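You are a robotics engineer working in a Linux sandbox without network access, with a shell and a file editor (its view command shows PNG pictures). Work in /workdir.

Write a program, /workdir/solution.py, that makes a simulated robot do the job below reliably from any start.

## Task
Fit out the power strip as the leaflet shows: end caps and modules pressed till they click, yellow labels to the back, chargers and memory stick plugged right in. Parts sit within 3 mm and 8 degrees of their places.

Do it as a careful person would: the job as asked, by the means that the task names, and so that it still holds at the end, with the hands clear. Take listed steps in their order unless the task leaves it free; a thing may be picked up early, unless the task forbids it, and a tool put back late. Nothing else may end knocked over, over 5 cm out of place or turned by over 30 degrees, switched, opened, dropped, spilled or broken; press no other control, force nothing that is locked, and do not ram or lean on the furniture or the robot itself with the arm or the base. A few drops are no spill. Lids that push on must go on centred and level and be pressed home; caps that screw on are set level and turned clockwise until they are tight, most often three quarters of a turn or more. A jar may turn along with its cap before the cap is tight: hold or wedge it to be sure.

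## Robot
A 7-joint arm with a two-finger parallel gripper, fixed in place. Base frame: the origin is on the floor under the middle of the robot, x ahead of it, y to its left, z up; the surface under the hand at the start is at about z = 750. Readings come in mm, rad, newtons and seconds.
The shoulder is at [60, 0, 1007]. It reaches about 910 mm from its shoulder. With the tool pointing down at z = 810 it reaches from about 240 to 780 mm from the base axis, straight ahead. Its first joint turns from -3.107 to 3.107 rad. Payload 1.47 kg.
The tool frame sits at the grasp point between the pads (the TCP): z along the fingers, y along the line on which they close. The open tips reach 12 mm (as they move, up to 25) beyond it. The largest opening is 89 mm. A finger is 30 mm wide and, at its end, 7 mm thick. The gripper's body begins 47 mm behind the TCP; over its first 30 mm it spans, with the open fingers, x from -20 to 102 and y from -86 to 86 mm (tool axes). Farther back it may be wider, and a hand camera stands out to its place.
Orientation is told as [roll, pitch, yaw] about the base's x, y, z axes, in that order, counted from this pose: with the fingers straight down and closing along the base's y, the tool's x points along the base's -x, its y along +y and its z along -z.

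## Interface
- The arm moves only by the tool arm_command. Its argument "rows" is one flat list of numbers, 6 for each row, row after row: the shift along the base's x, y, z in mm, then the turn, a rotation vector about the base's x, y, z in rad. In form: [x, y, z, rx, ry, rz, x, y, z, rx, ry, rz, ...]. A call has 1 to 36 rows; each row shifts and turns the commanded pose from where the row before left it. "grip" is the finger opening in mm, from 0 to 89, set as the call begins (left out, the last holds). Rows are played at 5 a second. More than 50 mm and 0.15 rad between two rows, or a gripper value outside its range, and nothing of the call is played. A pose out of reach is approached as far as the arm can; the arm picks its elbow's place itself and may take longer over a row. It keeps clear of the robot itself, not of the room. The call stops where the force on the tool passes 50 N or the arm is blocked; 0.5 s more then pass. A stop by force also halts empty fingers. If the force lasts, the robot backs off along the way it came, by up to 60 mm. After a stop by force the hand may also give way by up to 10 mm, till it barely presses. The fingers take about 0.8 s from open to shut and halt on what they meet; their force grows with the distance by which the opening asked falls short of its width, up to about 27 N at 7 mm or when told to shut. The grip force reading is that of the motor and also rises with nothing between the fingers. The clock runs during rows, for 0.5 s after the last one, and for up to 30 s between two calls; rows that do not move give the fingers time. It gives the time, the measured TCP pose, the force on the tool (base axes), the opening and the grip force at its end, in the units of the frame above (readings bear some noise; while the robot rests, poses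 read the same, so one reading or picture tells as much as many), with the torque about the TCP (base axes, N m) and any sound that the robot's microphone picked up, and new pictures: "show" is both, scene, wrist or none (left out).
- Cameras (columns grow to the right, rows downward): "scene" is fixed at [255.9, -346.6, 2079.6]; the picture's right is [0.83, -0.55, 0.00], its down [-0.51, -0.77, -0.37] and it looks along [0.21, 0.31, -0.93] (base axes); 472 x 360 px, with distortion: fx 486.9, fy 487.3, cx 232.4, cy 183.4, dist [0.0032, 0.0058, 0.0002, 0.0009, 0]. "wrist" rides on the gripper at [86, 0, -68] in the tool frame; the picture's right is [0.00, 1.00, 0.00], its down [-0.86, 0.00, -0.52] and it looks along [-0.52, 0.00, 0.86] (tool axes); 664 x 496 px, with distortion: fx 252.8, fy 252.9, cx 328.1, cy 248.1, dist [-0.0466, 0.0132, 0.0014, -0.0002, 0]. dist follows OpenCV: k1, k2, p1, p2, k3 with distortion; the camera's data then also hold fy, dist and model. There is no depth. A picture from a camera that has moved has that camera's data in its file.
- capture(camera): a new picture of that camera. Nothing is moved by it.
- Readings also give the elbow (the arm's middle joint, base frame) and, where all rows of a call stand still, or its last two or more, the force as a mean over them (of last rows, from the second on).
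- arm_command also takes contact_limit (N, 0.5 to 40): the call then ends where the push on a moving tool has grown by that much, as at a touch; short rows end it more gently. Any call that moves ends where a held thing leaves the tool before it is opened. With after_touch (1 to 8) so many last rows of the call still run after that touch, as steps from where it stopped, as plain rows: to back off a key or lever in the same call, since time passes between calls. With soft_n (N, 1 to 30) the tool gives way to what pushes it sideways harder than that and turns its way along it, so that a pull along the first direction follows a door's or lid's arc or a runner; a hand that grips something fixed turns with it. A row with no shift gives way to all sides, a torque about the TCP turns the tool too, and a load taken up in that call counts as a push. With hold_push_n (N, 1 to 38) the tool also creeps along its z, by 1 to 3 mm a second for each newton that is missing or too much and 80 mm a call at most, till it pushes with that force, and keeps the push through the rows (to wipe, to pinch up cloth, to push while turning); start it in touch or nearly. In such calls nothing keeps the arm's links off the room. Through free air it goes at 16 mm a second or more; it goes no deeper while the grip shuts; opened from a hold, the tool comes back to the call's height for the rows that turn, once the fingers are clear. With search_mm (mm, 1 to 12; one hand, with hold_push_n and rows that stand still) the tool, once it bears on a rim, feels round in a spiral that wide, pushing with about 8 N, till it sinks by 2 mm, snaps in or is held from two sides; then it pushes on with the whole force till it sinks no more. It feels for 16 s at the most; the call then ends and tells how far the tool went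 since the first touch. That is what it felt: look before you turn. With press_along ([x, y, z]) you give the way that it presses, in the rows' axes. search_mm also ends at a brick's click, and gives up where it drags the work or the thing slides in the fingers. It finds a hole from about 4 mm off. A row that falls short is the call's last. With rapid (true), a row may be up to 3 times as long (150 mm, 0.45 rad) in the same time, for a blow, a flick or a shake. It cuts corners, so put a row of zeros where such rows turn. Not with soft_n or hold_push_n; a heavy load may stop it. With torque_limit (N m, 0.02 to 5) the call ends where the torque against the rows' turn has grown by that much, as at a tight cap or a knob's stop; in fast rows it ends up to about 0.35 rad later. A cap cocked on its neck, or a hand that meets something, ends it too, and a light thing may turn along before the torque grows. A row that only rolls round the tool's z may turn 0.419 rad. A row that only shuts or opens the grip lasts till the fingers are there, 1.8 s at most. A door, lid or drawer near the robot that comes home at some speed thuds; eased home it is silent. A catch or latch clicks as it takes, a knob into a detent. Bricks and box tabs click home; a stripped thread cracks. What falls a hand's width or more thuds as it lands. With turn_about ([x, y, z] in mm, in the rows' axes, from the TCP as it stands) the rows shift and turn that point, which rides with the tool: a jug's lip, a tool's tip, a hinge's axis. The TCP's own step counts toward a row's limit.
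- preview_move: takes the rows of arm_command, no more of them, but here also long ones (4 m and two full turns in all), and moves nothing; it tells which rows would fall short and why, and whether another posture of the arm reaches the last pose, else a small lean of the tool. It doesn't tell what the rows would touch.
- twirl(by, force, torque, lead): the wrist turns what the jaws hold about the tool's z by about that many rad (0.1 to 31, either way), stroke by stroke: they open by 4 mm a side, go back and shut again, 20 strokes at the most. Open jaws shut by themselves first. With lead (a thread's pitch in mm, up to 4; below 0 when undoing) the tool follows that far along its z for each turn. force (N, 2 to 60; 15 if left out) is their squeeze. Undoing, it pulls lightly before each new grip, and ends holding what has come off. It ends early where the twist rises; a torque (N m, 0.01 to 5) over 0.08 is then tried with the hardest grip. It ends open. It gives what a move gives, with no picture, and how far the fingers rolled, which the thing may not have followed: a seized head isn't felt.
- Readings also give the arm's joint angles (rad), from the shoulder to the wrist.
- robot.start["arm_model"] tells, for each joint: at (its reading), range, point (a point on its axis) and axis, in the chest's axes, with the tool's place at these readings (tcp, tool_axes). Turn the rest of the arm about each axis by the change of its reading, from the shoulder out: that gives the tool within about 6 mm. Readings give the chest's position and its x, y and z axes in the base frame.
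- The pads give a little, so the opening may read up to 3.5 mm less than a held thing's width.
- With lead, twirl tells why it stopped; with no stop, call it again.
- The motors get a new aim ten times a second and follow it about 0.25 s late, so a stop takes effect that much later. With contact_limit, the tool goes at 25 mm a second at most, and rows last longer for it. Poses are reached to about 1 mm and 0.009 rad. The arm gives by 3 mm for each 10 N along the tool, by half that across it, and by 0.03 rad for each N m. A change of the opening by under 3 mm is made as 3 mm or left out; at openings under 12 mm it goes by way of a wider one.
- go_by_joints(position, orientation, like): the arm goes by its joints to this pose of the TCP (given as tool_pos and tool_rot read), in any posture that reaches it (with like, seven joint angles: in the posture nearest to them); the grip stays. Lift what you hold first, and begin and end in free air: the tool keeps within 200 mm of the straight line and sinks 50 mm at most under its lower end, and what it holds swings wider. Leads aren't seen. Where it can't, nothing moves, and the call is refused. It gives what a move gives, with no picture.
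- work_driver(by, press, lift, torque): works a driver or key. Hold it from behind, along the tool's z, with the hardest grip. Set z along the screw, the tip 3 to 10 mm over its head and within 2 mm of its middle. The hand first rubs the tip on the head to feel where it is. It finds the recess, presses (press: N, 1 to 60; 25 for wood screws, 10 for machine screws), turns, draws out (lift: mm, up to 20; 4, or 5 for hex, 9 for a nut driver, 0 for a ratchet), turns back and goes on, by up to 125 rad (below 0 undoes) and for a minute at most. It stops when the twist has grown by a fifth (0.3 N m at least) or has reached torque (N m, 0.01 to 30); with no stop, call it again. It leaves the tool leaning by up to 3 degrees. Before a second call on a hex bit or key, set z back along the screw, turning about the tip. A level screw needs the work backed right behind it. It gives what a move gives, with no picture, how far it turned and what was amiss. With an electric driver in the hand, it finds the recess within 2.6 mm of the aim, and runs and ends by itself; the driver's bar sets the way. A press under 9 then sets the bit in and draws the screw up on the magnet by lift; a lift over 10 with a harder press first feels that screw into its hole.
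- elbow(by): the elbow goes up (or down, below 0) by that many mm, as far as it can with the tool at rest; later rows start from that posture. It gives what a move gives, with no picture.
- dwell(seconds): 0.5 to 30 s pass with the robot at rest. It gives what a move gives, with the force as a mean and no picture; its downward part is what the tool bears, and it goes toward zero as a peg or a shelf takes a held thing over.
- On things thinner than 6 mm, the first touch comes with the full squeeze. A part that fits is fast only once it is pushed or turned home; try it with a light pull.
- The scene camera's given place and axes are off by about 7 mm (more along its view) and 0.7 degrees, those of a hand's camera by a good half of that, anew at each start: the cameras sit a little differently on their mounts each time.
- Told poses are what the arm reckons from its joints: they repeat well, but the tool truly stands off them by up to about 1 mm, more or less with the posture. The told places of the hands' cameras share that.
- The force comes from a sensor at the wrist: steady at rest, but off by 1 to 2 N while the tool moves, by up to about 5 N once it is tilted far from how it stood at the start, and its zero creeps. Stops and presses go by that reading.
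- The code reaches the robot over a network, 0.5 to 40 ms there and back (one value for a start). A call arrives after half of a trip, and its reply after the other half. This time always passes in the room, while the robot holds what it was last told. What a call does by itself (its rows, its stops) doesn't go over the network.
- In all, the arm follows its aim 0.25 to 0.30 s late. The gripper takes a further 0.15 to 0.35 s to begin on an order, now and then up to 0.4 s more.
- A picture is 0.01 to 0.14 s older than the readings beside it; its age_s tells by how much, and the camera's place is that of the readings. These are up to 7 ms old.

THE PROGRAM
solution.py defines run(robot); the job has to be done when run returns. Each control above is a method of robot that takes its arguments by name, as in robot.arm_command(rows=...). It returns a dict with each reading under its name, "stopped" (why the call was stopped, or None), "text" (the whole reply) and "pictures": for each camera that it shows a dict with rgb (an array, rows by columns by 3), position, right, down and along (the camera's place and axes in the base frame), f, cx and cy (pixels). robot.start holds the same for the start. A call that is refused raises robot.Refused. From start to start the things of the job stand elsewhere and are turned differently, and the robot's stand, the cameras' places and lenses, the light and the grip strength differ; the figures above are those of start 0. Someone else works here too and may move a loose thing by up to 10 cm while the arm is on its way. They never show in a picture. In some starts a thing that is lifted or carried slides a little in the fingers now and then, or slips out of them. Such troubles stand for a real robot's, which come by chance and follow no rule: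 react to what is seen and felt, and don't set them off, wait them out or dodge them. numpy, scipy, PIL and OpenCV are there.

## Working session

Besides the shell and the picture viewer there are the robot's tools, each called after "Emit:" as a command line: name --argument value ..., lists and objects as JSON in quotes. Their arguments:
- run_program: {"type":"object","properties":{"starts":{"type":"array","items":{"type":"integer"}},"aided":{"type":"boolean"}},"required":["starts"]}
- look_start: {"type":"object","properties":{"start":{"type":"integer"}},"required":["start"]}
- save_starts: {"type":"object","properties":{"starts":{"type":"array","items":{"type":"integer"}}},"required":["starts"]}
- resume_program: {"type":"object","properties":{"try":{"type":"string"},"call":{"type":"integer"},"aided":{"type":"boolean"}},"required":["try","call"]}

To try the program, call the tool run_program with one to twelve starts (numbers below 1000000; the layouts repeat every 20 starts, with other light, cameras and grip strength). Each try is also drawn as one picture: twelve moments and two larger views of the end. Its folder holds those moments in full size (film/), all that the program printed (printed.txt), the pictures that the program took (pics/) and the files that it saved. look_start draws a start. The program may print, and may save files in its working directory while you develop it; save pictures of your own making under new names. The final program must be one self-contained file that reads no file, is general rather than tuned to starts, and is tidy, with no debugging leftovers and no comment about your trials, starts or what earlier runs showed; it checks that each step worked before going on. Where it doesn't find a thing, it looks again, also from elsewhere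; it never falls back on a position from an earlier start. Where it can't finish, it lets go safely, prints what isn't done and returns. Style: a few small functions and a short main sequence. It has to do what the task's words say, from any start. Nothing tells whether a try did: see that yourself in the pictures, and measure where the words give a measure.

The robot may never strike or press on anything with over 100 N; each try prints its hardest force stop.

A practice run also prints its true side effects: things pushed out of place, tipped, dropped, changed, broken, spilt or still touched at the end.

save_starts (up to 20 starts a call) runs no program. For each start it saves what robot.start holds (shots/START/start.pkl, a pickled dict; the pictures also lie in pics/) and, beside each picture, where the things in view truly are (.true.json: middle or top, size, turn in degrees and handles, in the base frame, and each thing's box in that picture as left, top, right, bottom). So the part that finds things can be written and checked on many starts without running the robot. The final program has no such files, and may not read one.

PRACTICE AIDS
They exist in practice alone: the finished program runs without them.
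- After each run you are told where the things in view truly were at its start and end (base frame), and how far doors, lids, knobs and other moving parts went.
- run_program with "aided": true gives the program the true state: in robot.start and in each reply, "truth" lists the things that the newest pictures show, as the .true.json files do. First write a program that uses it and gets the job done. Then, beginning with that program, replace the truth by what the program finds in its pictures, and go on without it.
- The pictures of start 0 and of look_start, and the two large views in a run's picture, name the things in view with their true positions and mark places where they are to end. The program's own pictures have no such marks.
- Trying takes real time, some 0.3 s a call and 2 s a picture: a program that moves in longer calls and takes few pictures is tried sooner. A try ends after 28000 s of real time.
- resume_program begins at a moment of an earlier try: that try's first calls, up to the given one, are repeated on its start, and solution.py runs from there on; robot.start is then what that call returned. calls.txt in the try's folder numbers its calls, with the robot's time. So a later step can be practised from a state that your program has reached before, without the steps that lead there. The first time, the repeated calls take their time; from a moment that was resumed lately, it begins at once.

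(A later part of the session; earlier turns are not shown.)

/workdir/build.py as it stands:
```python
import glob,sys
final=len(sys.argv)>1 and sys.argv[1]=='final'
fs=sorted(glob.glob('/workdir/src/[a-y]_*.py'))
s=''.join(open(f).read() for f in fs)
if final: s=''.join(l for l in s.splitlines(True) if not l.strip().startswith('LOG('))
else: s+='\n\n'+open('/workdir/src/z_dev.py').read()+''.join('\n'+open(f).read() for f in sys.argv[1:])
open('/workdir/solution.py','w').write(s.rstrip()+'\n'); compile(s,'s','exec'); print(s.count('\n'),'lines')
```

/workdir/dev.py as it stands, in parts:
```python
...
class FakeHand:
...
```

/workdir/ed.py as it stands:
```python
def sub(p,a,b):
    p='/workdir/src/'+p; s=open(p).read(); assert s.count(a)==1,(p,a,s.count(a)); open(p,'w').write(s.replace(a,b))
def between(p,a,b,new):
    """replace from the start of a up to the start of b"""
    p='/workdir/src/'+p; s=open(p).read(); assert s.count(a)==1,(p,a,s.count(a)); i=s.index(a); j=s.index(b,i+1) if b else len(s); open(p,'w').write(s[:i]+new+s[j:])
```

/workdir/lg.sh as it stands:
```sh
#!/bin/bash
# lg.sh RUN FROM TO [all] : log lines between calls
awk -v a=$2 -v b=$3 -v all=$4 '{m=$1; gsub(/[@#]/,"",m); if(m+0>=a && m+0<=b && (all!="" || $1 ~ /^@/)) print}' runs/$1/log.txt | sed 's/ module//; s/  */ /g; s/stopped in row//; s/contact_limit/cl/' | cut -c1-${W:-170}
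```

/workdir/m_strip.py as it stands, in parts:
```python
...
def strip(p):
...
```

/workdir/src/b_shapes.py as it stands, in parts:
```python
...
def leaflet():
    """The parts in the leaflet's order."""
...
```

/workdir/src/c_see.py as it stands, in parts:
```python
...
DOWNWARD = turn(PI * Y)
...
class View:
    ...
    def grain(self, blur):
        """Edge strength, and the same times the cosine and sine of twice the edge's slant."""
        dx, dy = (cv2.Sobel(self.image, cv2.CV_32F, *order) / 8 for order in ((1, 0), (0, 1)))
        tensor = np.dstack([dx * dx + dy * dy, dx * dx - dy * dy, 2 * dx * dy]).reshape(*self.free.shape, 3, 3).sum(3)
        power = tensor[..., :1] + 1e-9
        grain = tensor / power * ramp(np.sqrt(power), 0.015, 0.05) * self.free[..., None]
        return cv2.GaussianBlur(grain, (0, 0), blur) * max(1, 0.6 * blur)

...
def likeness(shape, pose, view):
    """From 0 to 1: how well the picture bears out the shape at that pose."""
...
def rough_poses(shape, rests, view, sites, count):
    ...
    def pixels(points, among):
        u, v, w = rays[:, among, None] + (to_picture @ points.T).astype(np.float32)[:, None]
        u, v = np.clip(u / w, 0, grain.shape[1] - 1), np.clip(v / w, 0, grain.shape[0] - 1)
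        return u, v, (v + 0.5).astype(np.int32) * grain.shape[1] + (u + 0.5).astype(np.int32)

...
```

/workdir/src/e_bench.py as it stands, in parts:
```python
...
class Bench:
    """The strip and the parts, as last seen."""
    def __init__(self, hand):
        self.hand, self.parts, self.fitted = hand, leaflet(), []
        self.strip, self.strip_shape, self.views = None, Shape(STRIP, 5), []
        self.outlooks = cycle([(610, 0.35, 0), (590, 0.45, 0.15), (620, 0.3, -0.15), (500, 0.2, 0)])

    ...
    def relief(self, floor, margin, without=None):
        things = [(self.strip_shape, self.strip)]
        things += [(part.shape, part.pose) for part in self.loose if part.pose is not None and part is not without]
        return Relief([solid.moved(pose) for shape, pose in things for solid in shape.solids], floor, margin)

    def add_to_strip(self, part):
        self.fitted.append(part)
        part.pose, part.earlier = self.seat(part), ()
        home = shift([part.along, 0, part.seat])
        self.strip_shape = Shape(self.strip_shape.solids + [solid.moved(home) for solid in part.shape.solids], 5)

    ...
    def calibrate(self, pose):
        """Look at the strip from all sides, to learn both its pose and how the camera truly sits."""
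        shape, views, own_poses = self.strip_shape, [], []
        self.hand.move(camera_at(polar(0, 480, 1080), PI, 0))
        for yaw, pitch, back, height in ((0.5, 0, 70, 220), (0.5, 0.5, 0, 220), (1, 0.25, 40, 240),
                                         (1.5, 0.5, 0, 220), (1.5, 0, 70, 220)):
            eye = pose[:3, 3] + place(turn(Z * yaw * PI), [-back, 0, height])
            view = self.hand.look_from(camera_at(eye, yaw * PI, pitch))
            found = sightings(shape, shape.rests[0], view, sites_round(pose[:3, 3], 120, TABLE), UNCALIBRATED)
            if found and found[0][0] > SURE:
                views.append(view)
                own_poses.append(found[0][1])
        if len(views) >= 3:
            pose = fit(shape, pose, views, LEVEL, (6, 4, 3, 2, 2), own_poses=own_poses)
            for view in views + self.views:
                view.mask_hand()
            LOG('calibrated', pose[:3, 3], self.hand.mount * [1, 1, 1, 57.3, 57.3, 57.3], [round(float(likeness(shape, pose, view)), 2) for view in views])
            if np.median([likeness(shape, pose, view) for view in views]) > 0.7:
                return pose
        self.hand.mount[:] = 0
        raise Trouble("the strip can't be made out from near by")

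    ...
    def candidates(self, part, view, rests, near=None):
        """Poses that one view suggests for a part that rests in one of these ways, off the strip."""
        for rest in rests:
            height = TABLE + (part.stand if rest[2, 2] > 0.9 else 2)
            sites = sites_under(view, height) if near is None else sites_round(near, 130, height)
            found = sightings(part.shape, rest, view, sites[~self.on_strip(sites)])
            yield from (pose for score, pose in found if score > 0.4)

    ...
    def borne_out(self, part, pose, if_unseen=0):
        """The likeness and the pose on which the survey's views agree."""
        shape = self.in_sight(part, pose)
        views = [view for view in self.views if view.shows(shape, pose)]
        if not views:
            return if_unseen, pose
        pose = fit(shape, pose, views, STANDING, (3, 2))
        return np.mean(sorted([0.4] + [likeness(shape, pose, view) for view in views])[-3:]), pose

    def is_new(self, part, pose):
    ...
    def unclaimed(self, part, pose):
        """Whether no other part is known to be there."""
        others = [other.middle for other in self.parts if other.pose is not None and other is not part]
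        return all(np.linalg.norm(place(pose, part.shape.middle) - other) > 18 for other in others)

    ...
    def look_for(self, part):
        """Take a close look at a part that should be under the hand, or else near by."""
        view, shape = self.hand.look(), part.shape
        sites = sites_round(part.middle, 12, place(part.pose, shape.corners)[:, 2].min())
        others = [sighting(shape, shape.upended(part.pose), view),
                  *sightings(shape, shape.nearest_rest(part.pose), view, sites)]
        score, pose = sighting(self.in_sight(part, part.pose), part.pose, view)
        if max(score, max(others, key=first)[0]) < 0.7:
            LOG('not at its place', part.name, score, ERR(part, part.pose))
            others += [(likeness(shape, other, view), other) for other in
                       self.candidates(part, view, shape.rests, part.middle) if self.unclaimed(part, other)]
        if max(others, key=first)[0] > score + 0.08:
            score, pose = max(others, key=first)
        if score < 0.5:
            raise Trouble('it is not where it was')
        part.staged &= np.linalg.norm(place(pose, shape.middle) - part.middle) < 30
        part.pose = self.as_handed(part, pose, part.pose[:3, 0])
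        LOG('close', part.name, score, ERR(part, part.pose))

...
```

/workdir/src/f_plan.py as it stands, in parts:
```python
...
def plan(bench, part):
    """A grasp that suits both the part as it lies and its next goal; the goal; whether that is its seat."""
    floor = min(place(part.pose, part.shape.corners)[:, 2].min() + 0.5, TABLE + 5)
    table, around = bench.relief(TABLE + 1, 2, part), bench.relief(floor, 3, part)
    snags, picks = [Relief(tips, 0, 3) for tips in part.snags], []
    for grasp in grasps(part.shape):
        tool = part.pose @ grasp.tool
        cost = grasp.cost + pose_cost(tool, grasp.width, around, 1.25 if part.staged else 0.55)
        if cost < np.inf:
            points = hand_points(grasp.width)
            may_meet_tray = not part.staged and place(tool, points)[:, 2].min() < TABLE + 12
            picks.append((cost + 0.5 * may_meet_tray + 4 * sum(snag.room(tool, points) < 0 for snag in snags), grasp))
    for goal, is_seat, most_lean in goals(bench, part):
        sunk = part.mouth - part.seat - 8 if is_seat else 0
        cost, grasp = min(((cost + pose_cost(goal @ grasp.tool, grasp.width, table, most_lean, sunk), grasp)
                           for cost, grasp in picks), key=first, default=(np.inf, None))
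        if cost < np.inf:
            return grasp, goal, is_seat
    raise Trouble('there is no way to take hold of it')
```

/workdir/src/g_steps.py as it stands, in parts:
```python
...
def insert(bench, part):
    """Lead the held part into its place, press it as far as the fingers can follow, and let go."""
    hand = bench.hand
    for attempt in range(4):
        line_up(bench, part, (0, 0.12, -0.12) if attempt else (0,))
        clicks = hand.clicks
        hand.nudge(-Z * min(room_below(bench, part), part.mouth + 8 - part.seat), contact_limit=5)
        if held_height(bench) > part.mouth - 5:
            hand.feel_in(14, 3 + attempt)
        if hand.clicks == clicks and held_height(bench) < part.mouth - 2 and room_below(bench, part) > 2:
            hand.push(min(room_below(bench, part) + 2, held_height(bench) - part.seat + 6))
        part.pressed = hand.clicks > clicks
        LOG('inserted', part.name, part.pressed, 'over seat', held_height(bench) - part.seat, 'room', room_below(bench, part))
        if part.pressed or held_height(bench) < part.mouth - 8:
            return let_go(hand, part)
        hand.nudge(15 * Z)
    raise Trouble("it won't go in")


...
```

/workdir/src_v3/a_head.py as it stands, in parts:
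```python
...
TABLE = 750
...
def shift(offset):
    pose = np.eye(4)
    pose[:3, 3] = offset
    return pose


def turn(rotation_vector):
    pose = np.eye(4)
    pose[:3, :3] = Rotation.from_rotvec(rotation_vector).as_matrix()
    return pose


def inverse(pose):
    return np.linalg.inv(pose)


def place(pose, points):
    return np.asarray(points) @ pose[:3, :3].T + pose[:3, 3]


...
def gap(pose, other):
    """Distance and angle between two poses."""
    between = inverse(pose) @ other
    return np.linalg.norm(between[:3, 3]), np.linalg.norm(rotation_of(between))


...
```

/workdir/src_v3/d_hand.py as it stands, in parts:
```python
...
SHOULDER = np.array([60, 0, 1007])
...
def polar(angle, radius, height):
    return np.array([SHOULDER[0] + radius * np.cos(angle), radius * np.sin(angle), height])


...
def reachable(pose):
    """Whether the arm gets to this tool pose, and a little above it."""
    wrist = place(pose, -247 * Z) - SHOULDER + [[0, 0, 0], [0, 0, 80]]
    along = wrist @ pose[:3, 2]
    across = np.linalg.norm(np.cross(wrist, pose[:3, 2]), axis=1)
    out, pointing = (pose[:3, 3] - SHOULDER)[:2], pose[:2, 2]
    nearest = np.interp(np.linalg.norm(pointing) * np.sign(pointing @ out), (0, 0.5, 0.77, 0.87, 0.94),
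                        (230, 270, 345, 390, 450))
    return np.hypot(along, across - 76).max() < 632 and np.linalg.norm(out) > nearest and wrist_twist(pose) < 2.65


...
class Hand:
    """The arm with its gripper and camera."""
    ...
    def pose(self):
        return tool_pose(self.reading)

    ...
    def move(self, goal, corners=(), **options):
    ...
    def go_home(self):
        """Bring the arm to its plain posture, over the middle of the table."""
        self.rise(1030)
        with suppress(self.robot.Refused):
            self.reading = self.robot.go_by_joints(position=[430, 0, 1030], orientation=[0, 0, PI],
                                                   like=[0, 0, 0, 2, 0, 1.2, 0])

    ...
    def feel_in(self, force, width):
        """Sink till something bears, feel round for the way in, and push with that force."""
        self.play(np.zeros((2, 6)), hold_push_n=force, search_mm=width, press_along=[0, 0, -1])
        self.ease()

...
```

```bash
cd /workdir; W=210 ./lg.sh 016_start111 381 433 all
```

```text
@381 held memory stick 0.47 at [541.4 31.6 844.9] yaw 100 tilt 0 ERR [ 0.4 0.6 -0.1] dyaw 0.1 ttilt 0 moved [-0.16 -0.05 -0.15] [ 0.01 -0.1 -0. ]
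@381 track strip 0.85 0.85 [-0.34 0.3 -0.01] 0.02
 #382 t684 p[540.8, 32.4, 870.2] r[0.0, 0.0, -1.386] F[0.8, 0.4, 0.1] op 17.9 {'cl': 8} 
 #383 t685 p[540.7, 32.9, 865.7] r[0.005, 0.007, -1.394] F[0.8, 0.2, 0.4] op 17.9 {'cl': 8} 
 #384 t687 p[540.8, 33.0, 853.0] r[0.003, 0.005, -1.395] F[0.6, 0.0, -1.6] op 17.9 {'cl': 5} [' 2: TOUCH']
 #385 t697 p[538.9, 30.6, 849.4] r[0.056, 0.033, -1.384] F[0.7, 0.0, 0.2] op 17.9 {'hold_push_n': 14, 'search_mm': 3, 'press_along': [0, 0, -1]} ['the tool went since the first touch: [-2.6, -2.3, -2.3]', ' 3: 
@385 inserted memory stick False over seat 4.55 room -0.63
 #386 t698 p[538.8, 30.6, 864.1] r[0.057, 0.037, -1.384] F[0.9, 0.2, 0.1] op 17.9 
 #387 t699 p[538.9, 30.5, 917.5] r[0.057, 0.037, -1.384] F[0.9, 0.0, 0.3] op 17.9 
 #388 t700 p[541.5, 32.5, 916.5] r[-0.002, 0.0, -1.395] F[0.8, 0.3, 0.0] op 17.9 
 #389 t702 p[540.4, 32.4, 872.2] r[0.003, 0.005, -1.386] F[0.7, 0.3, 0.2] op 17.9 {'cl': 8} 
@390 held memory stick 0.52 at [540.3 32.6 843. ] yaw 101 tilt 0 ERR [ 0.3 0.6 -1. ] dyaw -0.4 ttilt 1 moved [ 0.19 -0.1 1.87] [ 0.01 -0.05 -0. ]
@390 track strip 0.85 0.85 [ 0.15 0.12 -0. ] -0.02
 #391 t704 p[540.9, 33.4, 871.9] r[-0.004, 0.0, -1.395] F[0.8, 0.3, 0.2] op 17.9 {'cl': 8} 
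 #392 t705 p[541.0, 31.6, 868.0] r[0.002, 0.005, -1.394] F[0.7, 0.2, 0.6] op 17.9 {'cl': 8} 
 #393 t706 p[540.8, 32.6, 854.1] r[0.002, 0.007, -1.395] F[1.3, 0.4, -1.6] op 17.9 {'cl': 5} [' 2: TOUCH']
 #394 t723 p[541.5, 30.1, 850.9] r[0.01, 0.019, -1.377] F[-0.2, 8.1, 7.1] op 17.9 {'hold_push_n': 14, 'search_mm': 4, 'press_along': [0, 0, -1]} ['the tool went since the first touch: [0.1, -2.4, -2.0]']
 #395 t724 p[541.4, 30.1, 851.0] r[0.011, 0.017, -1.38] F[3.0, 7.5, 0.2] op 17.9 
 #396 t725 p[541.5, 30.2, 851.1] r[0.007, 0.018, -1.382] F[2.4, 6.4, 0.5] op 17.9 
 #397 t726 p[541.6, 30.2, 851.1] r[0.005, 0.016, -1.382] F[1.3, 5.5, 1.1] op 17.9 
@397 inserted memory stick False over seat 4.28 room -26.43
 #398 t727 p[541.0, 27.6, 865.1] r[0.002, 0.011, -1.386] F[2.7, 1.8, -0.2] op 17.9 
 #399 t728 p[540.4, 27.1, 918.7] r[0.0, 0.009, -1.387] F[0.7, 0.4, 0.4] op 17.9 
 #400 t729 p[541.0, 32.5, 918.5] r[0.005, 0.004, -1.387] F[1.1, 0.4, 0.4] op 17.9 
 #401 t732 p[540.9, 33.0, 873.1] r[0.0, -0.003, -1.396] F[1.4, 0.2, 0.4] op 17.9 {'cl': 8} 
@402 held memory stick 0.48 at [540.6 33.2 832.9] yaw 100 tilt 0 ERR [ -0.4 0.2 -12.1] dyaw 0.0 ttilt 3 moved [ 0.54 -0.18 10.95] [ 0.02 0.41 -0. ]
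@402 track strip 0.83 0.83 [-0.26 -0.43 0.11] -0.01
 #403 t733 p[540.8, 31.6, 883.3] r[0.002, -0.004, -1.387] F[1.0, 0.4, 0.3] op 17.9 {'cl': 8} 
 #404 t734 p[541.4, 32.8, 879.0] r[0.001, -0.004, -1.396] F[0.7, 0.3, 0.5] op 17.9 {'cl': 8} 
 #405 t736 p[541.3, 32.6, 859.0] r[0.001, -0.004, -1.396] F[0.9, 0.3, 0.4] op 17.9 {'cl': 5} 
 #406 t737 p[542.1, 32.7, 858.7] r[0.001, -0.004, -1.396] F[1.1, 0.4, 0.3] op 17.9 {'cl': 5} [' 2: TOUCH']
 #407 t738 p[542.6, 32.6, 858.3] r[0.001, -0.004, -1.396] F[-0.6, 0.1, 5.5] op 17.9 
 #408 t739 p[542.6, 32.7, 858.2] r[0.001, -0.004, -1.396] F[-2.0, -0.6, 9.3] op 17.9 
 #409 t740 p[542.4, 32.6, 858.4] r[0.003, -0.002, -1.394] F[-3.7, 0.2, 14.4] op 17.9 
 #410 t741 p[542.5, 32.6, 858.3] r[0.003, -0.002, -1.394] F[-6.1, 0.0, 19.9] op 17.9 
 #411 t742 p[542.4, 32.6, 858.1] r[0.005, -0.003, -1.396] F[-7.3, -0.8, 24.6] op 17.9 
 #412 t742 p[542.6, 32.7, 857.5] r[0.005, -0.005, -1.396] F[-8.2, -1.3, 26.6] op 17.9 
 #413 t744 p[541.6, 31.9, 845.7] r[0.007, -0.005, -1.396] F[-1.7, -0.7, 13.1] op 17.9 
 #414 t744 p[541.4, 31.9, 845.7] r[0.01, -0.005, -1.394] F[4.4, 0.1, 0.2] op 17.9 
 #415 t745 p[541.3, 31.9, 845.8] r[0.01, -0.005, -1.394] F[4.3, 0.2, 0.3] op 17.9 
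 #416 t746 p[541.3, 31.8, 845.8] r[0.01, -0.005, -1.396] F[4.3, 0.1, 0.4] op 17.9 
@416 inserted memory stick False over seat -12.09 room 4.45
 #417 t748 p[540.0, 32.5, 844.6] r[0.004, 0.0, -1.396] F[0.8, 0.5, 0.4] op 28.1 {'grip': 27.9} 
 #418 t750 p[539.6, 31.9, 890.1] r[0.004, 0.0, -1.396] F[0.7, 0.6, 0.5] op 28.1 
 #419 t752 p[539.6, 31.8, 890.0] r[0.004, 0.0, -1.396] F[0.8, 0.5, 0.6] op 88.9 {'grip': 89.0} 
@420 check memory stick 0.72 [0.25 0.34 3.38] at [540.3 32.4 821.1] yaw 100 tilt 0 ERR [-0.7 -0.6 -1.9] dyaw -0.7 ttilt 1
 #421 t755 p[540.8, 32.9, 900.3] r[0.0, 0.0, -2.964] F[0.8, 0.4, 0.7] op 88.9 
 #422 t758 p[540.9, 32.8, 900.3] r[0.0, 0.0, -2.964] F[0.9, 0.4, 0.7] op 0.0 {'grip': 0.0} 
 #423 t759 p[540.4, 32.1, 880.5] r[0.0, 0.0, -2.964] F[0.9, 0.3, 0.8] op 0.0 {'cl': 8} 
 #424 t760 p[541.2, 31.9, 875.3] r[0.0, 0.0, -2.962] F[1.1, 0.4, 1.4] op 0.0 {'cl': 5} [' 1: TOUCH']
 #425 t761 p[541.8, 31.7, 875.2] r[0.0, 0.002, -2.964] F[0.1, 0.4, 5.8] op 0.0 
 #426 t762 p[542.2, 31.6, 875.2] r[0.0, 0.004, -2.962] F[-0.7, 0.4, 10.6] op 0.0 
 #427 t763 p[543.3, 31.8, 875.2] r[0.0, 0.006, -2.962] F[-2.0, 0.3, 15.2] op 0.0 
 #428 t764 p[542.0, 31.4, 870.3] r[0.0, 0.004, -2.962] F[-2.5, 0.8, 12.4] op 0.0 ['heard: snap']
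 #429 t765 p[540.5, 31.7, 870.4] r[0.0, 0.002, -2.963] F[1.0, 0.6, 3.3] op 0.0 
@429 pressed memory stick True over seat 0.66
 #430 t766 p[540.1, 31.8, 914.1] r[0.0, 0.0, -2.962] F[0.8, 0.6, 0.3] op 0.0 
 #431 t769 p[540.0, 31.7, 914.6] r[0.0, 0.0, -2.962] F[0.8, 0.4, 0.6] op 88.9 {'grip': 89.0} 
@432 check memory stick 0.81 [ 0.66 -0.2 -1.85] at [540.8 32.9 815.8] yaw 100 tilt 0 ERR [-0.2 -0.1 -2.2] dyaw -0.7 ttilt 0
 #433 t770 p[540.4, 31.8, 1000.4] r[0.0, 0.0, -2.962] F[0.7, 0.3, 0.4] op 88.9 
```

```bash
cd /workdir; grep -h 'inserted memory\|check memory\|pressed memory' runs/016_start*/log.txt | cut -c1-140; grep -h 'inserted' runs/016_start*/log.txt | grep False | awk '{print $3,$4}' | sort | uniq -c; grep -h 'pressed' runs/016_start*/log.txt | grep False
```

```text
@387 inserted memory stick True over seat 0.06 room 3.83
@391 check memory stick 0.74 [0.47 1.53 0.29] at [554.  -84.1 817.2] yaw -73 tilt 4 ERR [ 1.  -0.1 -1.8] dyaw 0.7 ttilt 3
@392 inserted memory stick True over seat 1.43 room 17.13
@396 check memory stick 0.78 [ 0.02 -0.44 -0.16] at [606.7  62.4 817.8] yaw 47 tilt 0 ERR [-0.3 -0.6 -0.2] dyaw 0.5 ttilt 1
@373 inserted memory stick True over seat 0.58 room 3.87
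@377 check memory stick 0.74 [0.18 1.34 0.29] at [534.4 -62.6 818. ] yaw -99 tilt 3 ERR [ 0.4  0.4 -1. ] dyaw 0.1 ttilt 2
@385 inserted memory stick False over seat 4.55 room -0.63
@397 inserted memory stick False over seat 4.28 room -26.43
@416 inserted memory stick False over seat -12.09 room 4.45
@420 check memory stick 0.72 [0.25 0.34 3.38] at [540.3  32.4 821.1] yaw 100 tilt 0 ERR [-0.7 -0.6 -1.9] dyaw -0.7 ttilt 1
@429 pressed memory stick True over seat 0.66
@432 check memory stick 0.81 [ 0.66 -0.2  -1.85] at [540.8  32.9 815.8] yaw 100 tilt 0 ERR [-0.2 -0.1 -2.2] dyaw -0.7 ttilt 0
@343 inserted memory stick True over seat -1.06 room 15.41
@347 check memory stick 0.74 [-0.24  0.28 -0.84] at [535.8  21.  817.6] yaw -108 tilt 1 ERR [ 0.8  0.  -1.4] dyaw -0.1 ttilt 1
@334 inserted memory stick True over seat -1.32 room 11.5
@338 check memory stick 0.67 [ 1.37  1.41 -4.85] at [568.9 -27.3 812.7] yaw -90 tilt 5 ERR [ 0.9 -3.3 -6.3] dyaw -0.3 ttilt 3
@413 inserted memory stick True over seat -0.71 room 1.44
@417 check memory stick 0.79 [ 0.02  0.12 -0.25] at [570.6  27.  818. ] yaw -91 tilt 0 ERR [ 0.6  1.  -0. ] dyaw -0.6 ttilt 0
@374 inserted memory stick True over seat -0.1 room 14.92
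@378 check memory stick 0.71 [ 0.34  0.92 -0.05] at [519.8 -16.1 817.8] yaw -112 tilt 4 ERR [-0.2 -0.1 -1.2] dyaw 0.0 ttilt 3
@504 inserted memory stick True over seat -2.22 room 3.3
@508 check memory stick 0.93 [0.21 0.4  4.65] at [620.4 -73.2 821.9] yaw -90 tilt 0 ERR [-0.6  0.8  3.9] dyaw -180.0 ttilt 1
@344 inserted memory stick True over seat 0.9 room 3.34
@348 check memory stick 0.76 [ 0.5   1.03 -0.58] at [519.8  27.1 817.6] yaw -89 tilt 3 ERR [ 0.8  0.1 -1.4] dyaw -0.3 ttilt 2
@323 inserted memory stick True over seat -1.55 room 1.73
@327 check memory stick 0.7 [ 0.03  0.13 -0.39] at [520.2  26.5 818.2] yaw -90 tilt 0 ERR [0.2 0.5 0.2] dyaw -0.1 ttilt 0
@350 inserted memory stick True over seat 0.81 room 4.45
@354 check memory stick 0.75 [ 1.13  0.77 -0.18] at [519.9  26.2 817.9] yaw -90 tilt 2 ERR [-0.1  0.2 -0.1] dyaw -0.8 ttilt 0
     12 blank module
      3 memory stick
      2 orange socket
      2 usb module
```

```bash
cd /workdir; cat > t_ins.py <<'E'
import re,sys,glob,collections,numpy as np
seat=dict(cap=8,module=14,charger=34,stick=41); R=collections.defaultdict(list)
for f in sorted(sum([glob.glob(f'runs/{r}_start*/log.txt') for r in sys.argv[1:]],[])):
    L=open(f).read().split('\n')
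    for i,l in enumerate(L):
        m=re.match(r'@\d+ inserted (.*) (True|False) over seat (\S+)',l)
        if not m: continue
        j=i
        while 'track strip' not in L[j]: j-=1
        C=[c for c in L[j+1:i] if c.startswith('   #')]; z=lambda c:float(re.search(r'p\[([^\]]*)\]',c)[1].split(',')[2])
        k=m[1].split()[-1]; off=float(m[3])+seat[k]-z(C[-1])
        R[m[1].replace('left ','').replace('right ','')].append(f"{z(C[2])+off:.0f}{'' if 'TOUCH' in C[2] else '-'}{'S' if any('search' in c for c in C) else ''}")
for k,v in R.items(): print(k,' '.join(v))
E
python t_ins.py 016 015; W=210 ./lg.sh 016_start113 322 334 all;  W=210 ./lg.sh 016_start104 378 387 all
```

```text
end cap 10- 10 9- 42S 12 42S 10- 42S 11- 11- 10- 42S 10 11 9- 10- 10 42S 10- 42S 10- 10- 9- 9- 9- 42S 11- 18 10- 42S 10 10- 10- 41S
switch module 15- 15- 15- 15- 15- 15- 16- 16- 15- 16- 15- 15- 15- 15- 15- 15- 15-
white socket module 14- 15- 15- 15- 15- 15- 15- 15- 15- 15- 15- 15- 15- 16- 15- 15- 15-
orange socket module 15- 17- 16- 15- 16- 30- 15- 15- 16- 16- 29- 15- 16- 15- 15- 16-
usb module 28 30 28 30 28 29 29 28 28 28 28 28 30 29 29 27 29
network module 29 28 30 29 29 28 29 38S 29 28 28 28 29 30 29 28 28
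video module 29 29 29 28 29 29 31 29 29 29 27 38S 28 30 28 29
blank module 29 30 30 31 30 30 39S 29 31 34 30 30 30 30 30
white charger 44 52S 45 44 55S 45 45 54S 45 45 45 45 51S
black charger 51S 44 44 44 44 46 46 44 43 45 43 50S
memory stick 50S 49S 49S 49S 48S 42- 51S 49S 48 49S 47 50S 51S 54S
 #322 t501 p[567.3, -28.9, 848.1] r[-0.047, -0.066, 1.571] F[-0.9, -0.2, 0.8] op 18.0 {'cl': 5} [' 1: TOUCH']
 #323 t502 p[567.3, -28.9, 848.1] r[-0.047, -0.068, 1.571] F[-3.2, 0.0, 5.9] op 18.0 
 #324 t503 p[567.4, -29.0, 848.1] r[-0.047, -0.068, 1.571] F[-5.8, 0.3, 11.2] op 18.0 
 #325 t504 p[567.3, -29.0, 848.1] r[-0.051, -0.07, 1.571] F[-6.5, 0.2, 15.4] op 18.0 
 #326 t505 p[567.5, -29.0, 847.9] r[-0.051, -0.07, 1.571] F[-8.5, 0.5, 20.4] op 18.0 
 #327 t506 p[567.4, -28.9, 847.8] r[-0.054, -0.07, 1.571] F[-8.7, 0.6, 24.6] op 18.0 
 #328 t507 p[567.4, -28.9, 847.7] r[-0.058, -0.071, 1.573] F[-9.9, 1.4, 29.3] op 18.0 
 #329 t508 p[567.4, -28.8, 847.6] r[-0.059, -0.07, 1.571] F[-10.1, 0.9, 32.3] op 18.0 
 #330 t509 p[567.6, -29.0, 842.9] r[-0.063, -0.071, 1.572] F[-4.7, 0.4, 25.5] op 18.0 
 #331 t510 p[567.6, -29.0, 840.9] r[-0.063, -0.07, 1.571] F[-4.5, 0.0, 27.0] op 18.0 ['heard: snap']
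 #332 t510 p[567.1, -28.9, 841.1] r[-0.068, -0.068, 1.571] F[8.1, 0.3, 3.8] op 18.0 
 #333 t511 p[567.1, -28.8, 841.2] r[-0.066, -0.068, 1.571] F[7.9, 0.2, 0.9] op 18.0 
 #334 t512 p[567.1, -28.8, 841.3] r[-0.065, -0.068, 1.569] F[7.5, -0.6, -0.4] op 18.0 
@334 inserted memory stick True over seat -1.32 room 11.5
 #378 t618 p[551.8, -85.4, 847.4] r[-0.063, -0.005, 1.866] F[0.2, 0.1, 0.3] op 18.0 {'cl': 5} [' 1: TOUCH']
 #379 t619 p[551.9, -85.4, 847.4] r[-0.063, -0.007, 1.866] F[-2.4, 0.5, 5.4] op 18.0 
 #380 t620 p[552.0, -85.5, 847.4] r[-0.063, -0.007, 1.866] F[-5.0, 1.0, 10.8] op 18.0 
 #381 t621 p[552.1, -85.5, 846.9] r[-0.061, -0.009, 1.866] F[-7.2, 1.4, 15.3] op 18.0 
 #382 t622 p[552.0, -85.5, 846.8] r[-0.064, -0.007, 1.866] F[-6.8, 1.7, 18.5] op 18.0 
 #383 t622 p[552.3, -85.4, 846.1] r[-0.066, -0.005, 1.866] F[-7.3, 1.2, 22.4] op 18.0 
 #384 t624 p[552.3, -85.4, 845.0] r[-0.066, -0.005, 1.866] F[-1.2, 1.6, 13.4] op 18.0 ['heard: snap']
 #385 t624 p[552.2, -85.3, 843.6] r[-0.07, 0.0, 1.864] F[0.8, 0.0, 11.3] op 18.0 
 #386 t625 p[551.8, -85.2, 843.9] r[-0.073, 0.0, 1.864] F[5.2, -1.0, 0.9] op 18.0 
 #387 t626 p[551.9, -85.2, 843.9] r[-0.07, 0.0, 1.864] F[3.7, -1.0, 1.3] op 18.0 
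@387 inserted memory stick True over seat 0.06 room 3.83
```

```bash
cd /workdir; export OMP_NUM_THREADS=1 OPENBLAS_NUM_THREADS=1; python - <<'E'
from ed import *
sub('c_see.py',"""        u, v = np.clip(u / w, 0, grain.shape[1] - 1), np.clip(v / w, 0, grain.shape[0] - 1)
""","""        w = np.maximum(w, 1)
        u, v = np.clip(u / w, 0, grain.shape[1] - 1), np.clip(v / w, 0, grain.shape[0] - 1)
""")
sub('f_plan.py',"""    table, around = bench.relief(TABLE + 1, 2, part), bench.relief(floor, 3, part)
""","""    table, around = bench.relief(TABLE + 1, 4 if part.plug else 2, part), bench.relief(floor, 3, part)
    pick_lean = 1.25 if part.staged else 0.8 if part.pose[2, 2] > 0.9 else 0.55
""")
sub('f_plan.py',"around, 1.25 if part.staged else 0.55)","around, pick_lean)")
sub('g_steps.py',"""            hand.feel_in(14, 3 + attempt)
""","""            hand.feel_in(14, 3 + attempt)
            found = hand.pose @ hand.held - bench.seat(part)
            hand.move(shift(found[:3, 3]) @ bench.seat(part) @ inverse(hand.held))
""")
E
cat > t_reach.py <<'E'
from dev import *
import dev
dev.LOG=lambda *a:None
def bench(sx,sy,syaw,n):
    b=Bench(FakeHand(np.zeros(6))); b.strip=shift([sx,sy,749.5])@turn(Z*np.radians(syaw)); b.views=[]
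    for p in b.parts[:n]: b.add_to_strip(p)
    b.work_spots=lambda part:[polar(a,460,TABLE) for a in (-.3,-.4,.3,.4,0)]
    return b
for n,xs,ys,yaws in ((11,(600,660,700,740),(-400,-470,-520),(-75,-90,-105,-130)),(9,(660,700,740),(-400,-450),(-75,-105)),(4,(685,740,780),(350,460,520),(-60,-85,-110)),(1,(600,680),(-420,-500),(-70,-110))):
  for sy in (-90,100):
    b=bench(620,-40,sy,n); p=b.parts[n]; print(p.name,'strip yaw',sy)
    for y in ys:
        s=''
        for x in xs:
            for yw in yaws:
                p.pose=shift([x,y,TABLE+p.stand])@turn(Z*np.radians(yw))
                try: g,goal,st=plan(b,p); s+=f" {np.degrees(np.arccos(-g.tool[2,2])):2.0f}{'s' if st else 'T'}{g.width:<2d}"
                except Trouble: s+='  --- '
            s+=' |'
        print(y,s,flush=True)
E
time python t_reach.py
```

```text
memory stick strip yaw -90
-400   0s18  0s18  0s18  0s18 | 10s18 20s18 30s18  ---  | 30s18 30s18  ---   ---  | 30s18  ---   ---   ---  |
-470  10s18 10s18 20s18  ---  | 30s18 30s18  ---   ---  | 30s18 40s18  ---   ---  | 40s18  ---   ---   ---  |
-520  20s18 20s18 30s18  ---  | 30s18 40s18  ---   ---  | 40s18  ---   ---   ---  |  ---   ---   ---   ---  |
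memory stick strip yaw 100
-400   0s18  0s18  0s18  0s18 | 10s18 20s18 30s18  ---  | 30s18 30s18  ---   ---  | 30s18  ---   ---   ---  |
-470  10s18 10s18 20s18  ---  | 30s18 30s18  ---   ---  | 30s18 40s18  ---   ---  | 40s18  ---   ---   ---  |
-520  20s18 20s18 30s18  ---  | 30s18 40s18  ---   ---  | 40s18  ---   ---   ---  |  ---   ---   ---   ---  |
white charger strip yaw -90
-400  10s20 20s20 | 20s20 20s36 | 30s20 20s36 |
-450  20s20 20s36 | 30s20 20s36 | 40s20 30s36 |
white charger strip yaw 100
-400  10s20 20s20 | 20s20 20s36 | 30s20 20s36 |
-450  20s20 40s20 | 30s20 20s36 | 40s20 30s36 |
orange socket module strip yaw -90
350  10s45 10s45 10s45 | 20T45 20T45 20T45 | 20T45 30T45 30T45 |
460  20T45 20T45 20T45 | 30T45 30T45  ---  |  ---   ---   ---  |
520  30T45 30T45 30T45 |  ---   ---   ---  |  ---   ---   ---  |
orange socket module strip yaw 100
350  10T45 10s45 10s45 | 20T45 20T45 20T45 | 20T45 30T45 30T45 |
460  20T45 20T45 20T45 | 30T45 30T45  ---  |  ---   ---   ---  |
520  30T45 30T45 30T45 |  ---   ---   ---  |  ---   ---   ---  |
right end cap strip yaw -90
-420   0s57  0s57 | 10s57 10s26 |
-500  10s57 10s26 | 30T57 20T26 |
right end cap strip yaw 100
-420   0s57  0s57 | 10s57 10T26 |
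-500  10s57 10T26 | 30T57 20T26 |
real	0m59.194s
user	0m58.543s
sys	0m0.493s
```

```bash
cd /workdir; cat > x_reach.py <<'E'
def _reach(robot):
    hand=Hand(robot); hand.go_home()
    def metric(T):
        w=place(T,-247*Z)-SHOULDER; return np.hypot(w@T[:3,2],np.linalg.norm(np.cross(w,T[:3,2]))-76)
    for ang,yaw,lean in ((-.65,-105,.52),(-.65,75,-.52),(-.65,-105,.7),(.65,-85,0),(.65,95,0),(.65,-85,-.5),(.65,95,.5),(-.3,180,0)):
        s=f'{ang} {yaw} {lean}: '
        R=turn(Z*np.radians(yaw))@turn(Y*-lean)@DOWNWARD
        try: hand.move(shift(polar(ang,600,930))@R)
        except Trouble as e: print(s,e); hand.go_home(); continue
        for m in (625,634,640,646,652):
            T=min((shift(polar(ang,r,900))@R for r in range(600,900)),key=lambda T:abs(metric(T)-m))
            try: hand.move(T); d,a=gap(hand.pose,T); s+=f' {m}:r{np.hypot(*(T[:2,3]-SHOULDER[:2])):.0f} {d:.1f}/{a:.3f} j4={hand.reading["joint angles"][3]:.2f}'
            except Trouble as e: s+=f' {m}:X {gap(hand.pose,T)[0]:.1f}'; break
        print(s); hand.move(shift(polar(ang,600,930))@R)
_run=_reach
E
python build.py x_reach.py
```

```text
1344 lines
```

Emit:
run_program --starts '[116]' --aided true

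```text
start 116: the program ran to its end; ended at 105 s after 57 calls; force stops 0; side effects: none; picture: runs/017_start116/film.png
truly, at the start (base frame, mm): power strip middle [620.0, -40.0, 771.0], turned -90.0 degrees; end cap middle [599.0, -330.0, 776.0], turned -104.0 degrees; end cap middle [588.0, -414.0, 776.0], turned -87.0 degrees; switch module middle [685.0, 265.0, 773.0], turned -86.0 degrees; white socket module middle [685.0, 187.0, 773.0], turned -96.0 degrees; orange socket module middle [685.0, 343.0, 773.0], turned -81.0 degrees; usb module middle [600.0, 235.0, 773.0], turned -93.0 degrees; network module middle [600.0, 345.0, 773.0], turned -85.0 degrees; video module middle [535.0, 78.0, 760.0], turned 5.0 degrees; blank module middle [600.0, 290.0, 773.0], turned -88.0 degrees; white charger middle [678.0, -396.0, 791.0], turned -97.0 degrees; black charger middle [687.0, -326.0, 791.0], turned -97.0 degrees; memory stick middle [669.0, -467.0, 791.0], turned -97.0 degrees; parts tray middle [665.0, 265.0, 755.0], turned -90.0 degrees
truly, at the end (base frame, mm): power strip middle [620.0, -40.0, 771.0], turned -90.0 degrees; end cap middle [599.0, -330.0, 776.0], turned -104.0 degrees; end cap middle [588.0, -414.0, 776.0], turned -87.0 degrees; switch module middle [685.0, 265.0, 773.0], turned -86.0 degrees; white socket module middle [685.0, 187.0, 773.0], turned -96.0 degrees; orange socket module middle [685.0, 343.0, 773.0], turned -81.0 degrees; usb module middle [600.0, 235.0, 773.0], turned -93.0 degrees; network module middle [600.0, 345.0, 773.0], turned -85.0 degrees; video module middle [535.0, 78.0, 760.0], turned 5.0 degrees; blank module middle [600.0, 290.0, 773.0], turned -88.0 degrees; white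 charger middle [678.0, -396.0, 791.0], turned -97.0 degrees; black charger middle [687.0, -326.0, 791.0], turned -97.0 degrees; memory stick middle [669.0, -467.0, 791.0], turned -97.0 degrees; spray head middle [866.0, -286.0, 884.0], turned -71.0 degrees; spray bottle middle [864.0, -281.0, 850.0], turned -71.0 degrees; parts tray middle [653.0, -393.0, 763.0], turned -97.0 degrees
truly, parts that move: spray trigger turns from 0 (shut) to 19 (open) degrees: -0 at the start, -0 to -0 on the way, -0 at the end; spray nozzle turns from 0 (shut) to 90 (open) degrees: 0 at the start, 0 to 0 on the way, 0 at the end
-0.65 -105 0.52:  625:r730 1.2/0.003 j4=0.94 634:r739 0.9/0.003 j4=0.83 640:r745 1.0/0.003 j4=0.71 646:r751 0.6/0.006 j4=0.59 652:r757 1.3/0.009 j4=0.38
-0.65 75 -0.52:  625:r730 1.3/0.005 j4=0.94 634:r739 1.0/0.002 j4=0.83 640:r745 0.4/0.003 j4=0.74 646:r751 0.5/0.004 j4=0.59 652:r757 1.7/0.006 j4=0.40
-0.65 -105 0.7:  625:r741 0.7/0.004 j4=0.91 634:r750 1.0/0.007 j4=0.77 640:r756 0.9/0.007 j4=0.69 646:r762 0.7/0.004 j4=0.58 652:r768 2.6/0.005 j4=0.41
0.65 -85 0:  625:r685 0.6/0.004 j4=0.94 634:r694 0.6/0.004 j4=0.83 640:r700 0.5/0.004 j4=0.73 646:r707 0.8/0.008 j4=0.48 652:r713 2.0/0.007 j4=0.43
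0.65 95 0:  625:r685 0.3/0.003 j4=0.89 634:r694 0.6/0.003 j4=0.78 640:r700 0.3/0.004 j4=0.68 646:r707 0.3/0.005 j4=0.50 652:r713 2.5/0.009 j4=0.41
0.65 -85 -0.5:  625:r748 0.9/0.004 j4=0.88 634:r757 0.9/0.005 j4=0.77 640:r763 0.6/0.005 j4=0.69 646:r770 0.4/0.004 j4=0.50 652:r776 4.4/0.005 j4=0.32
0.65 95 0.5:  625:r748 0.7/0.004 j4=0.94 634:r757 0.5/0.006 j4=0.82 640:r763 1.1/0.007 j4=0.74 646:r770 0.5/0.003 j4=0.58 652:r776 4.6/0.004 j4=0.35
-0.3 180 0:  625:r685 0.9/0.002 j4=0.90 634:r694 0.7/0.005 j4=0.80 640:r700 0.4/0.004 j4=0.67 646:r707 0.6/0.006 j4=0.56 652:r713 3.6/0.006 j4=0.34
```

```bash
cd /workdir; export OMP_NUM_THREADS=1 OPENBLAS_NUM_THREADS=1; python - <<'E'
from ed import *
sub('d_hand.py',".max() < 632 and",".max() < 648 and")
E
python t_reach.py | grep -v 'yaw 100' | head -22
```

```text
memory stick strip yaw -90
-400   0s18  0s18  0s18  0s18 | 10s18 10s18 10s18  ---  | 20s18 30s18  ---   ---  | 30s18 40s18  ---   ---  |
-470  10s18 10s18 10s18  ---  | 20s18 30s18 40s18  ---  | 30s18 40s18  ---   ---  | 40s18  ---   ---   ---  |
-520  20s18 20s18 30s18  ---  | 30s18 30s18  ---   ---  | 30s18  ---   ---   ---  |  ---   ---   ---   ---  |
-400   0s18  0s18  0s18  0s18 | 10s18 10s18 10s18  ---  | 20s18 30s18  ---   ---  | 30s18 40s18  ---   ---  |
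-470  10s18 10s18 10s18  ---  | 20s18 30s18 40s18  ---  | 30s18 40s18  ---   ---  | 40s18  ---   ---   ---  |
-520  20s18 20s18 30s18  ---  | 30s18 30s18  ---   ---  | 30s18  ---   ---   ---  |  ---   ---   ---   ---  |
white charger strip yaw -90
-400  10s20 10s20 | 10s20 10s36 | 30s20 20s36 |
-450  10s20 10s36 | 20s20 20s36 | 30s20 30s36 |
-400  10s20 10s20 | 10s20 10s36 | 30s20 20s36 |
-450  10s20 30s20 | 20s20 20s36 | 30s20 30s36 |
orange socket module strip yaw -90
350   0s45  0s45  0s45 | 10s45 10s45 20T45 | 20T45 20T45 30T45 |
460  10s45 30T45 20T45 | 20T45 30T45 30T45 | 30T45  ---   ---  |
520  20T45 30T45 30T45 | 30T45  ---   ---  |  ---   ---   ---  |
350   0T45  0s45  0s45 | 10T45 10T45 20T45 | 20T45 20T45 30T45 |
460  20T45 30T45 20T45 | 20T45 30T45 30T45 | 30T45  ---   ---  |
520  20T45 30T45 30T45 | 30T45  ---   ---  |  ---   ---   ---  |
right end cap strip yaw -90
-420   0s57  0s57 | 10s57 10s26 |
-500  10s57 10s26 | 20T57 20T26 |
```

```bash
cd /workdir; export OMP_NUM_THREADS=1 OPENBLAS_NUM_THREADS=1; python - <<'E'
from ed import *
sub('e_bench.py',"""        self.outlooks = cycle(""","""        self.back = np.inf      # the x from which on the leaflet may stand
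        self.outlooks = cycle(""")
sub('e_bench.py',"""            if np.median([likeness(shape, pose, view) for view in views]) > 0.7:
                return pose
""","""            if np.median([likeness(shape, pose, view) for view in views]) > 0.7:
                self.back = pose[0, 3] + 150
                return pose
""")
sub('e_bench.py',"""        return np.mean(sorted([0.4] + [likeness(shape, pose, view) for view in views])[-3:]), pose
""","""        return np.mean(sorted([0.4] + [likeness(shape, pose, view) for view in views])[-3:]) - self.doubt(pose), pose

    def doubt(self, pose):
        \"\"\"What is seen far behind the strip may well be a drawing on the leaflet.\"\"\"
        return 0.25 * (pose[0, 3] > self.back)
""")
between('e_bench.py',"            others += [(likeness(shape, other, view), other) for other in","        if max(others, key=first)[0] > score + 0.08:","""            others += [(likeness(shape, other, view) - self.doubt(other) - 0.15 * (other[2] @ part.pose[2] < 0), other)
                       for other in self.candidates(part, view, shape.rests, part.middle) if self.unclaimed(part, other)]
""")
sub('e_bench.py',"0.15 * (other[2] @ part.pose[2] < 0)","0.15 * (other[2, :3] @ part.pose[2, :3] < 0.7)")
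E
sed -n '/def look_for/,/def track_strip/p' src/e_bench.py
```

```text
    def look_for(self, part):
        """Take a close look at a part that should be under the hand, or else near by."""
        view, shape = self.hand.look(), part.shape
        sites = sites_round(part.middle, 12, place(part.pose, shape.corners)[:, 2].min())
        others = [sighting(shape, shape.upended(part.pose), view),
                  *sightings(shape, shape.nearest_rest(part.pose), view, sites)]
        score, pose = sighting(self.in_sight(part, part.pose), part.pose, view)
        if max(score, max(others, key=first)[0]) < 0.7:
            LOG('not at its place', part.name, score, ERR(part, part.pose))
            others += [(likeness(shape, other, view) - self.doubt(other) - 0.15 * (other[2, :3] @ part.pose[2, :3] < 0.7), other)
                       for other in self.candidates(part, view, shape.rests, part.middle) if self.unclaimed(part, other)]
        if max(others, key=first)[0] > score + 0.08:
            score, pose = max(others, key=first)
        if score < 0.5:
            raise Trouble('it is not where it was')
        part.staged &= np.linalg.norm(place(pose, shape.middle) - part.middle) < 30
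        part.pose = self.as_handed(part, pose, part.pose[:3, 0])
        LOG('close', part.name, score, ERR(part, part.pose))

    def track_strip(self, view):
```

```bash
cd /workdir; cat > t_sc.py <<'E'
import re,sys,glob,collections,numpy as np
for kind in ('close','held','check','track strip','strip'):
    R=collections.defaultdict(list)
    for f in sorted(sum([glob.glob(f'runs/{r}_start*/log.txt') for r in sys.argv[1:]],[])):
        for l in open(f):
            m=re.match(rf'@(\d+) {kind} ?(\D*?) (?:[\d.]+ )?([\d.]+) (at|\[)',l)
            if m:
                e=re.search(r'ERR \[([^\]]*)\]',l); e=np.linalg.norm(np.array(e[1].split(),float)) if e else 0
                R[m[2]].append((float(m[3]),f.split('/')[1][-3:]+'@'+m[1]+('!' if e>6 else '')))
    print(kind)
    for k,v in R.items():
        v.sort(); print(f'  {k[:12]:12s} med {np.median([a for a,_ in v]):.2f}',' '.join(f'{a:.2f}({b})' for a,b in v[:3]))
E
python t_sc.py 016 015
```

```text
close
  left end cap med 0.94 0.87(108@25) 0.87(118@25) 0.88(112@26)
  right end ca med 0.97 0.89(115@42!) 0.93(113@42) 0.93(t64@45)
  switch modul med 0.76 0.69(118@67) 0.70(t60@64) 0.72(109@62)
  white socket med 0.88 0.70(t64@163) 0.77(t64@117) 0.80(109@85)
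  orange socke med 0.89 0.75(t64@217) 0.79(109@108) 0.79(116@115)
  usb module   med 0.92 0.83(t18@184) 0.86(t18@199) 0.88(t18@159)
  network modu med 0.83 0.68(t60@212) 0.73(116@166) 0.74(114@166)
  video module med 0.87 0.75(112@199) 0.75(t12@279) 0.77(t60@406)
  blank module med 0.86 0.62(t60@450) 0.66(t12@469) 0.73(t18@404)
  white charge med 0.85 0.62(111@305) 0.65(114@323) 0.69(114@338)
  black charge med 0.70 0.52(116@354!) 0.53(t69@416!) 0.60(116@326!)
  memory stick med 0.70 0.53(109@356) 0.60(118@302) 0.63(116@403)
held
  left end cap med 0.93 0.80(119@32) 0.86(111@34) 0.86(115@32)
  right end ca med 0.86 0.74(118@53) 0.81(114@53) 0.82(109@49)
  switch modul med 0.68 0.59(112@67) 0.62(115@70) 0.63(118@74)
  white socket med 0.73 0.63(118@95) 0.64(109@94) 0.64(t12@117)
  orange socke med 0.91 0.69(114@116) 0.76(109@115) 0.79(111@115)
  usb module   med 0.92 0.74(t60@192) 0.77(t18@192) 0.85(118@140)
  network modu med 0.76 0.66(108@190) 0.68(111@165) 0.69(t60@270)
  video module med 0.82 0.65(111@195) 0.65(112@190) 0.65(114@217)
  blank module med 0.77 0.64(109@249) 0.66(113@219) 0.70(116@261)
  white charge med 0.44 0.30(104@324) 0.35(117@290) 0.36(118@258)
  black charge med 0.52 0.39(114@376) 0.39(118@285) 0.44(117@315)
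  memory stick med 0.47 0.36(113@317) 0.37(114@403) 0.42(109@364)
check
  left end cap med 0.81 0.75(116@43) 0.76(t69@40) 0.77(109@40)
  right end ca med 0.76 0.51(109@60) 0.62(t12@61!) 0.74(115@61)
  switch modul med 0.78 0.74(t60@85) 0.75(114@85) 0.75(t12@83)
  white socket med 0.81 0.75(114@106) 0.77(113@103) 0.77(118@108)
  orange socke med 0.93 0.75(114@123) 0.86(114@135) 0.88(109@128)
  usb module   med 0.90 0.79(113@153) 0.80(119@152) 0.80(t12@186)
  network modu med 0.77 0.64(t18@279) 0.74(111@183) 0.74(t64@343)
  video module med 0.84 0.78(114@251) 0.79(104@268) 0.82(111@245)
  blank module med 0.73 0.43(109@268) 0.46(111@262!) 0.51(113@241)
  white charge med 0.85 0.70(114@364) 0.76(111@342) 0.78(104@338)
  black charge med 0.81 0.72(109@331) 0.74(114@391) 0.76(113@307)
  memory stick med 0.74 0.67(113@338!) 0.70(118@327) 0.71(115@378)
track strip
               med 0.82 0.59(111@328) 0.67(114@260) 0.67(114@376)
strip
               med 0.86 0.72(109@354) 0.72(t69@413) 0.77(t60@139)
```

```bash
cd /workdir; W=200 ./lg.sh 016_start111 248 276;  W=200 ./lg.sh 016_start115 42 42; W=200 ./lg.sh 015_start12 55 61; grep -h ' check ' runs/01[156]_start*/log.txt | python -c "
import sys,re,numpy as np
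R=[]
for l in sys.stdin:
    e=np.array(re.search(r'\[([^\]]*)\]',l)[1].split(),float); t=int(re.search(r'tilt (\d+)',l)[1]); R.append((np.hypot(*e[:2]),t,l.strip()[:130]))
print(len(R))
for r in sorted(R)[-4:]: print(r[2])
for r in sorted(R,key=lambda r:r[1])[-4:]: print(r[2])
"
```

```text
@254 held blank 0.73 at [528.7 101.3 836.1] yaw 100 tilt 1 ERR [-0.3 0.3 -0.9] dyaw -0.6 ttilt 0 moved [ 0.64 0.02 -0.07] [ 0.12 -0.37 -0.03]
@254 track strip 0.72 0.72 [-0.63 -0.22 -0.02] 0.07
@258 inserted blank False over seat 13.86 room 0.8
@262 check blank 0.46 [0.21 0.83 9.16] at [527. 101.4 792. ] yaw 100 tilt 0 ERR [ 0. -0.6 -6. ] dyaw 0.1 ttilt 3
@273 pressed blank True over seat 1.85
@276 check blank 0.83 [ 0.39 0.45 -0.11] at [527.4 101.6 782.7] yaw 100 tilt 0 ERR [-0.6 -0.4 -1.3] dyaw 0.1 ttilt 0
@42 not at its place right end cap 0.0 at [ 497.9 -283.3 775. ] yaw -84 tilt 0 ERR [-9.1 66.7 -1. ] dyaw 9.6 ttilt 0
@42 close right end cap 0.89 at [ 505.3 -337.4 776.8] yaw -94 tilt 0 ERR [-1.7 12.6 0.8] dyaw 0.3 ttilt 0
@57 inserted right end cap True over seat 0.7 room 27.21
@61 check right end cap 0.62 [-1.17 -0.15 6.41] at [504.6 -70.8 787.5] yaw -108 tilt 0 ERR [0.6 0.2 6.5] dyaw -0.2 ttilt 0
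@61 HOME right end cap
354
@59 check right end cap 0.75 [2.09 1.1  0.7 ] at [521.8 128.7 780.4] yaw 101 tilt 1 ERR [-0.2 -0.3 -0.6] dyaw -0.5 ttilt 0
@325 check black charger 0.83 [-2.49 -1.21 -2.39] at [567.  112.2 815.4] yaw -90 tilt 2 ERR [-1.   2.2 -3.6] dyaw -0.1 ttilt 0
@59 check right end cap 0.81 [ 2.98 -0.1   1.36] at [520.  -71.8 781.5] yaw -90 tilt 1 ERR [-0.  -0.8  0.5] dyaw -0.2 ttilt 0
@364 check white charger 0.7 [ 3.33 -0.66 -0.26] at [569.7 106.4 818.1] yaw -90 tilt 2 ERR [-0.3 -0.6 -0.9] dyaw -0.2 ttilt 1
@348 check memory stick 0.76 [ 0.5   1.03 -0.58] at [519.8  27.1 817.6] yaw -89 tilt 3 ERR [ 0.8  0.1 -1.4] dyaw -0.3 ttilt 2
@391 check memory stick 0.74 [0.47 1.53 0.29] at [554.  -84.1 817.2] yaw -73 tilt 4 ERR [ 1.  -0.1 -1.8] dyaw 0.7 ttilt 3
@378 check memory stick 0.71 [ 0.34  0.92 -0.05] at [519.8 -16.1 817.8] yaw -112 tilt 4 ERR [-0.2 -0.1 -1.2] dyaw 0.0 ttilt 3
@338 check memory stick 0.67 [ 1.37  1.41 -4.85] at [568.9 -27.3 812.7] yaw -90 tilt 5 ERR [ 0.9 -3.3 -6.3] dyaw -0.3 ttilt 3
```

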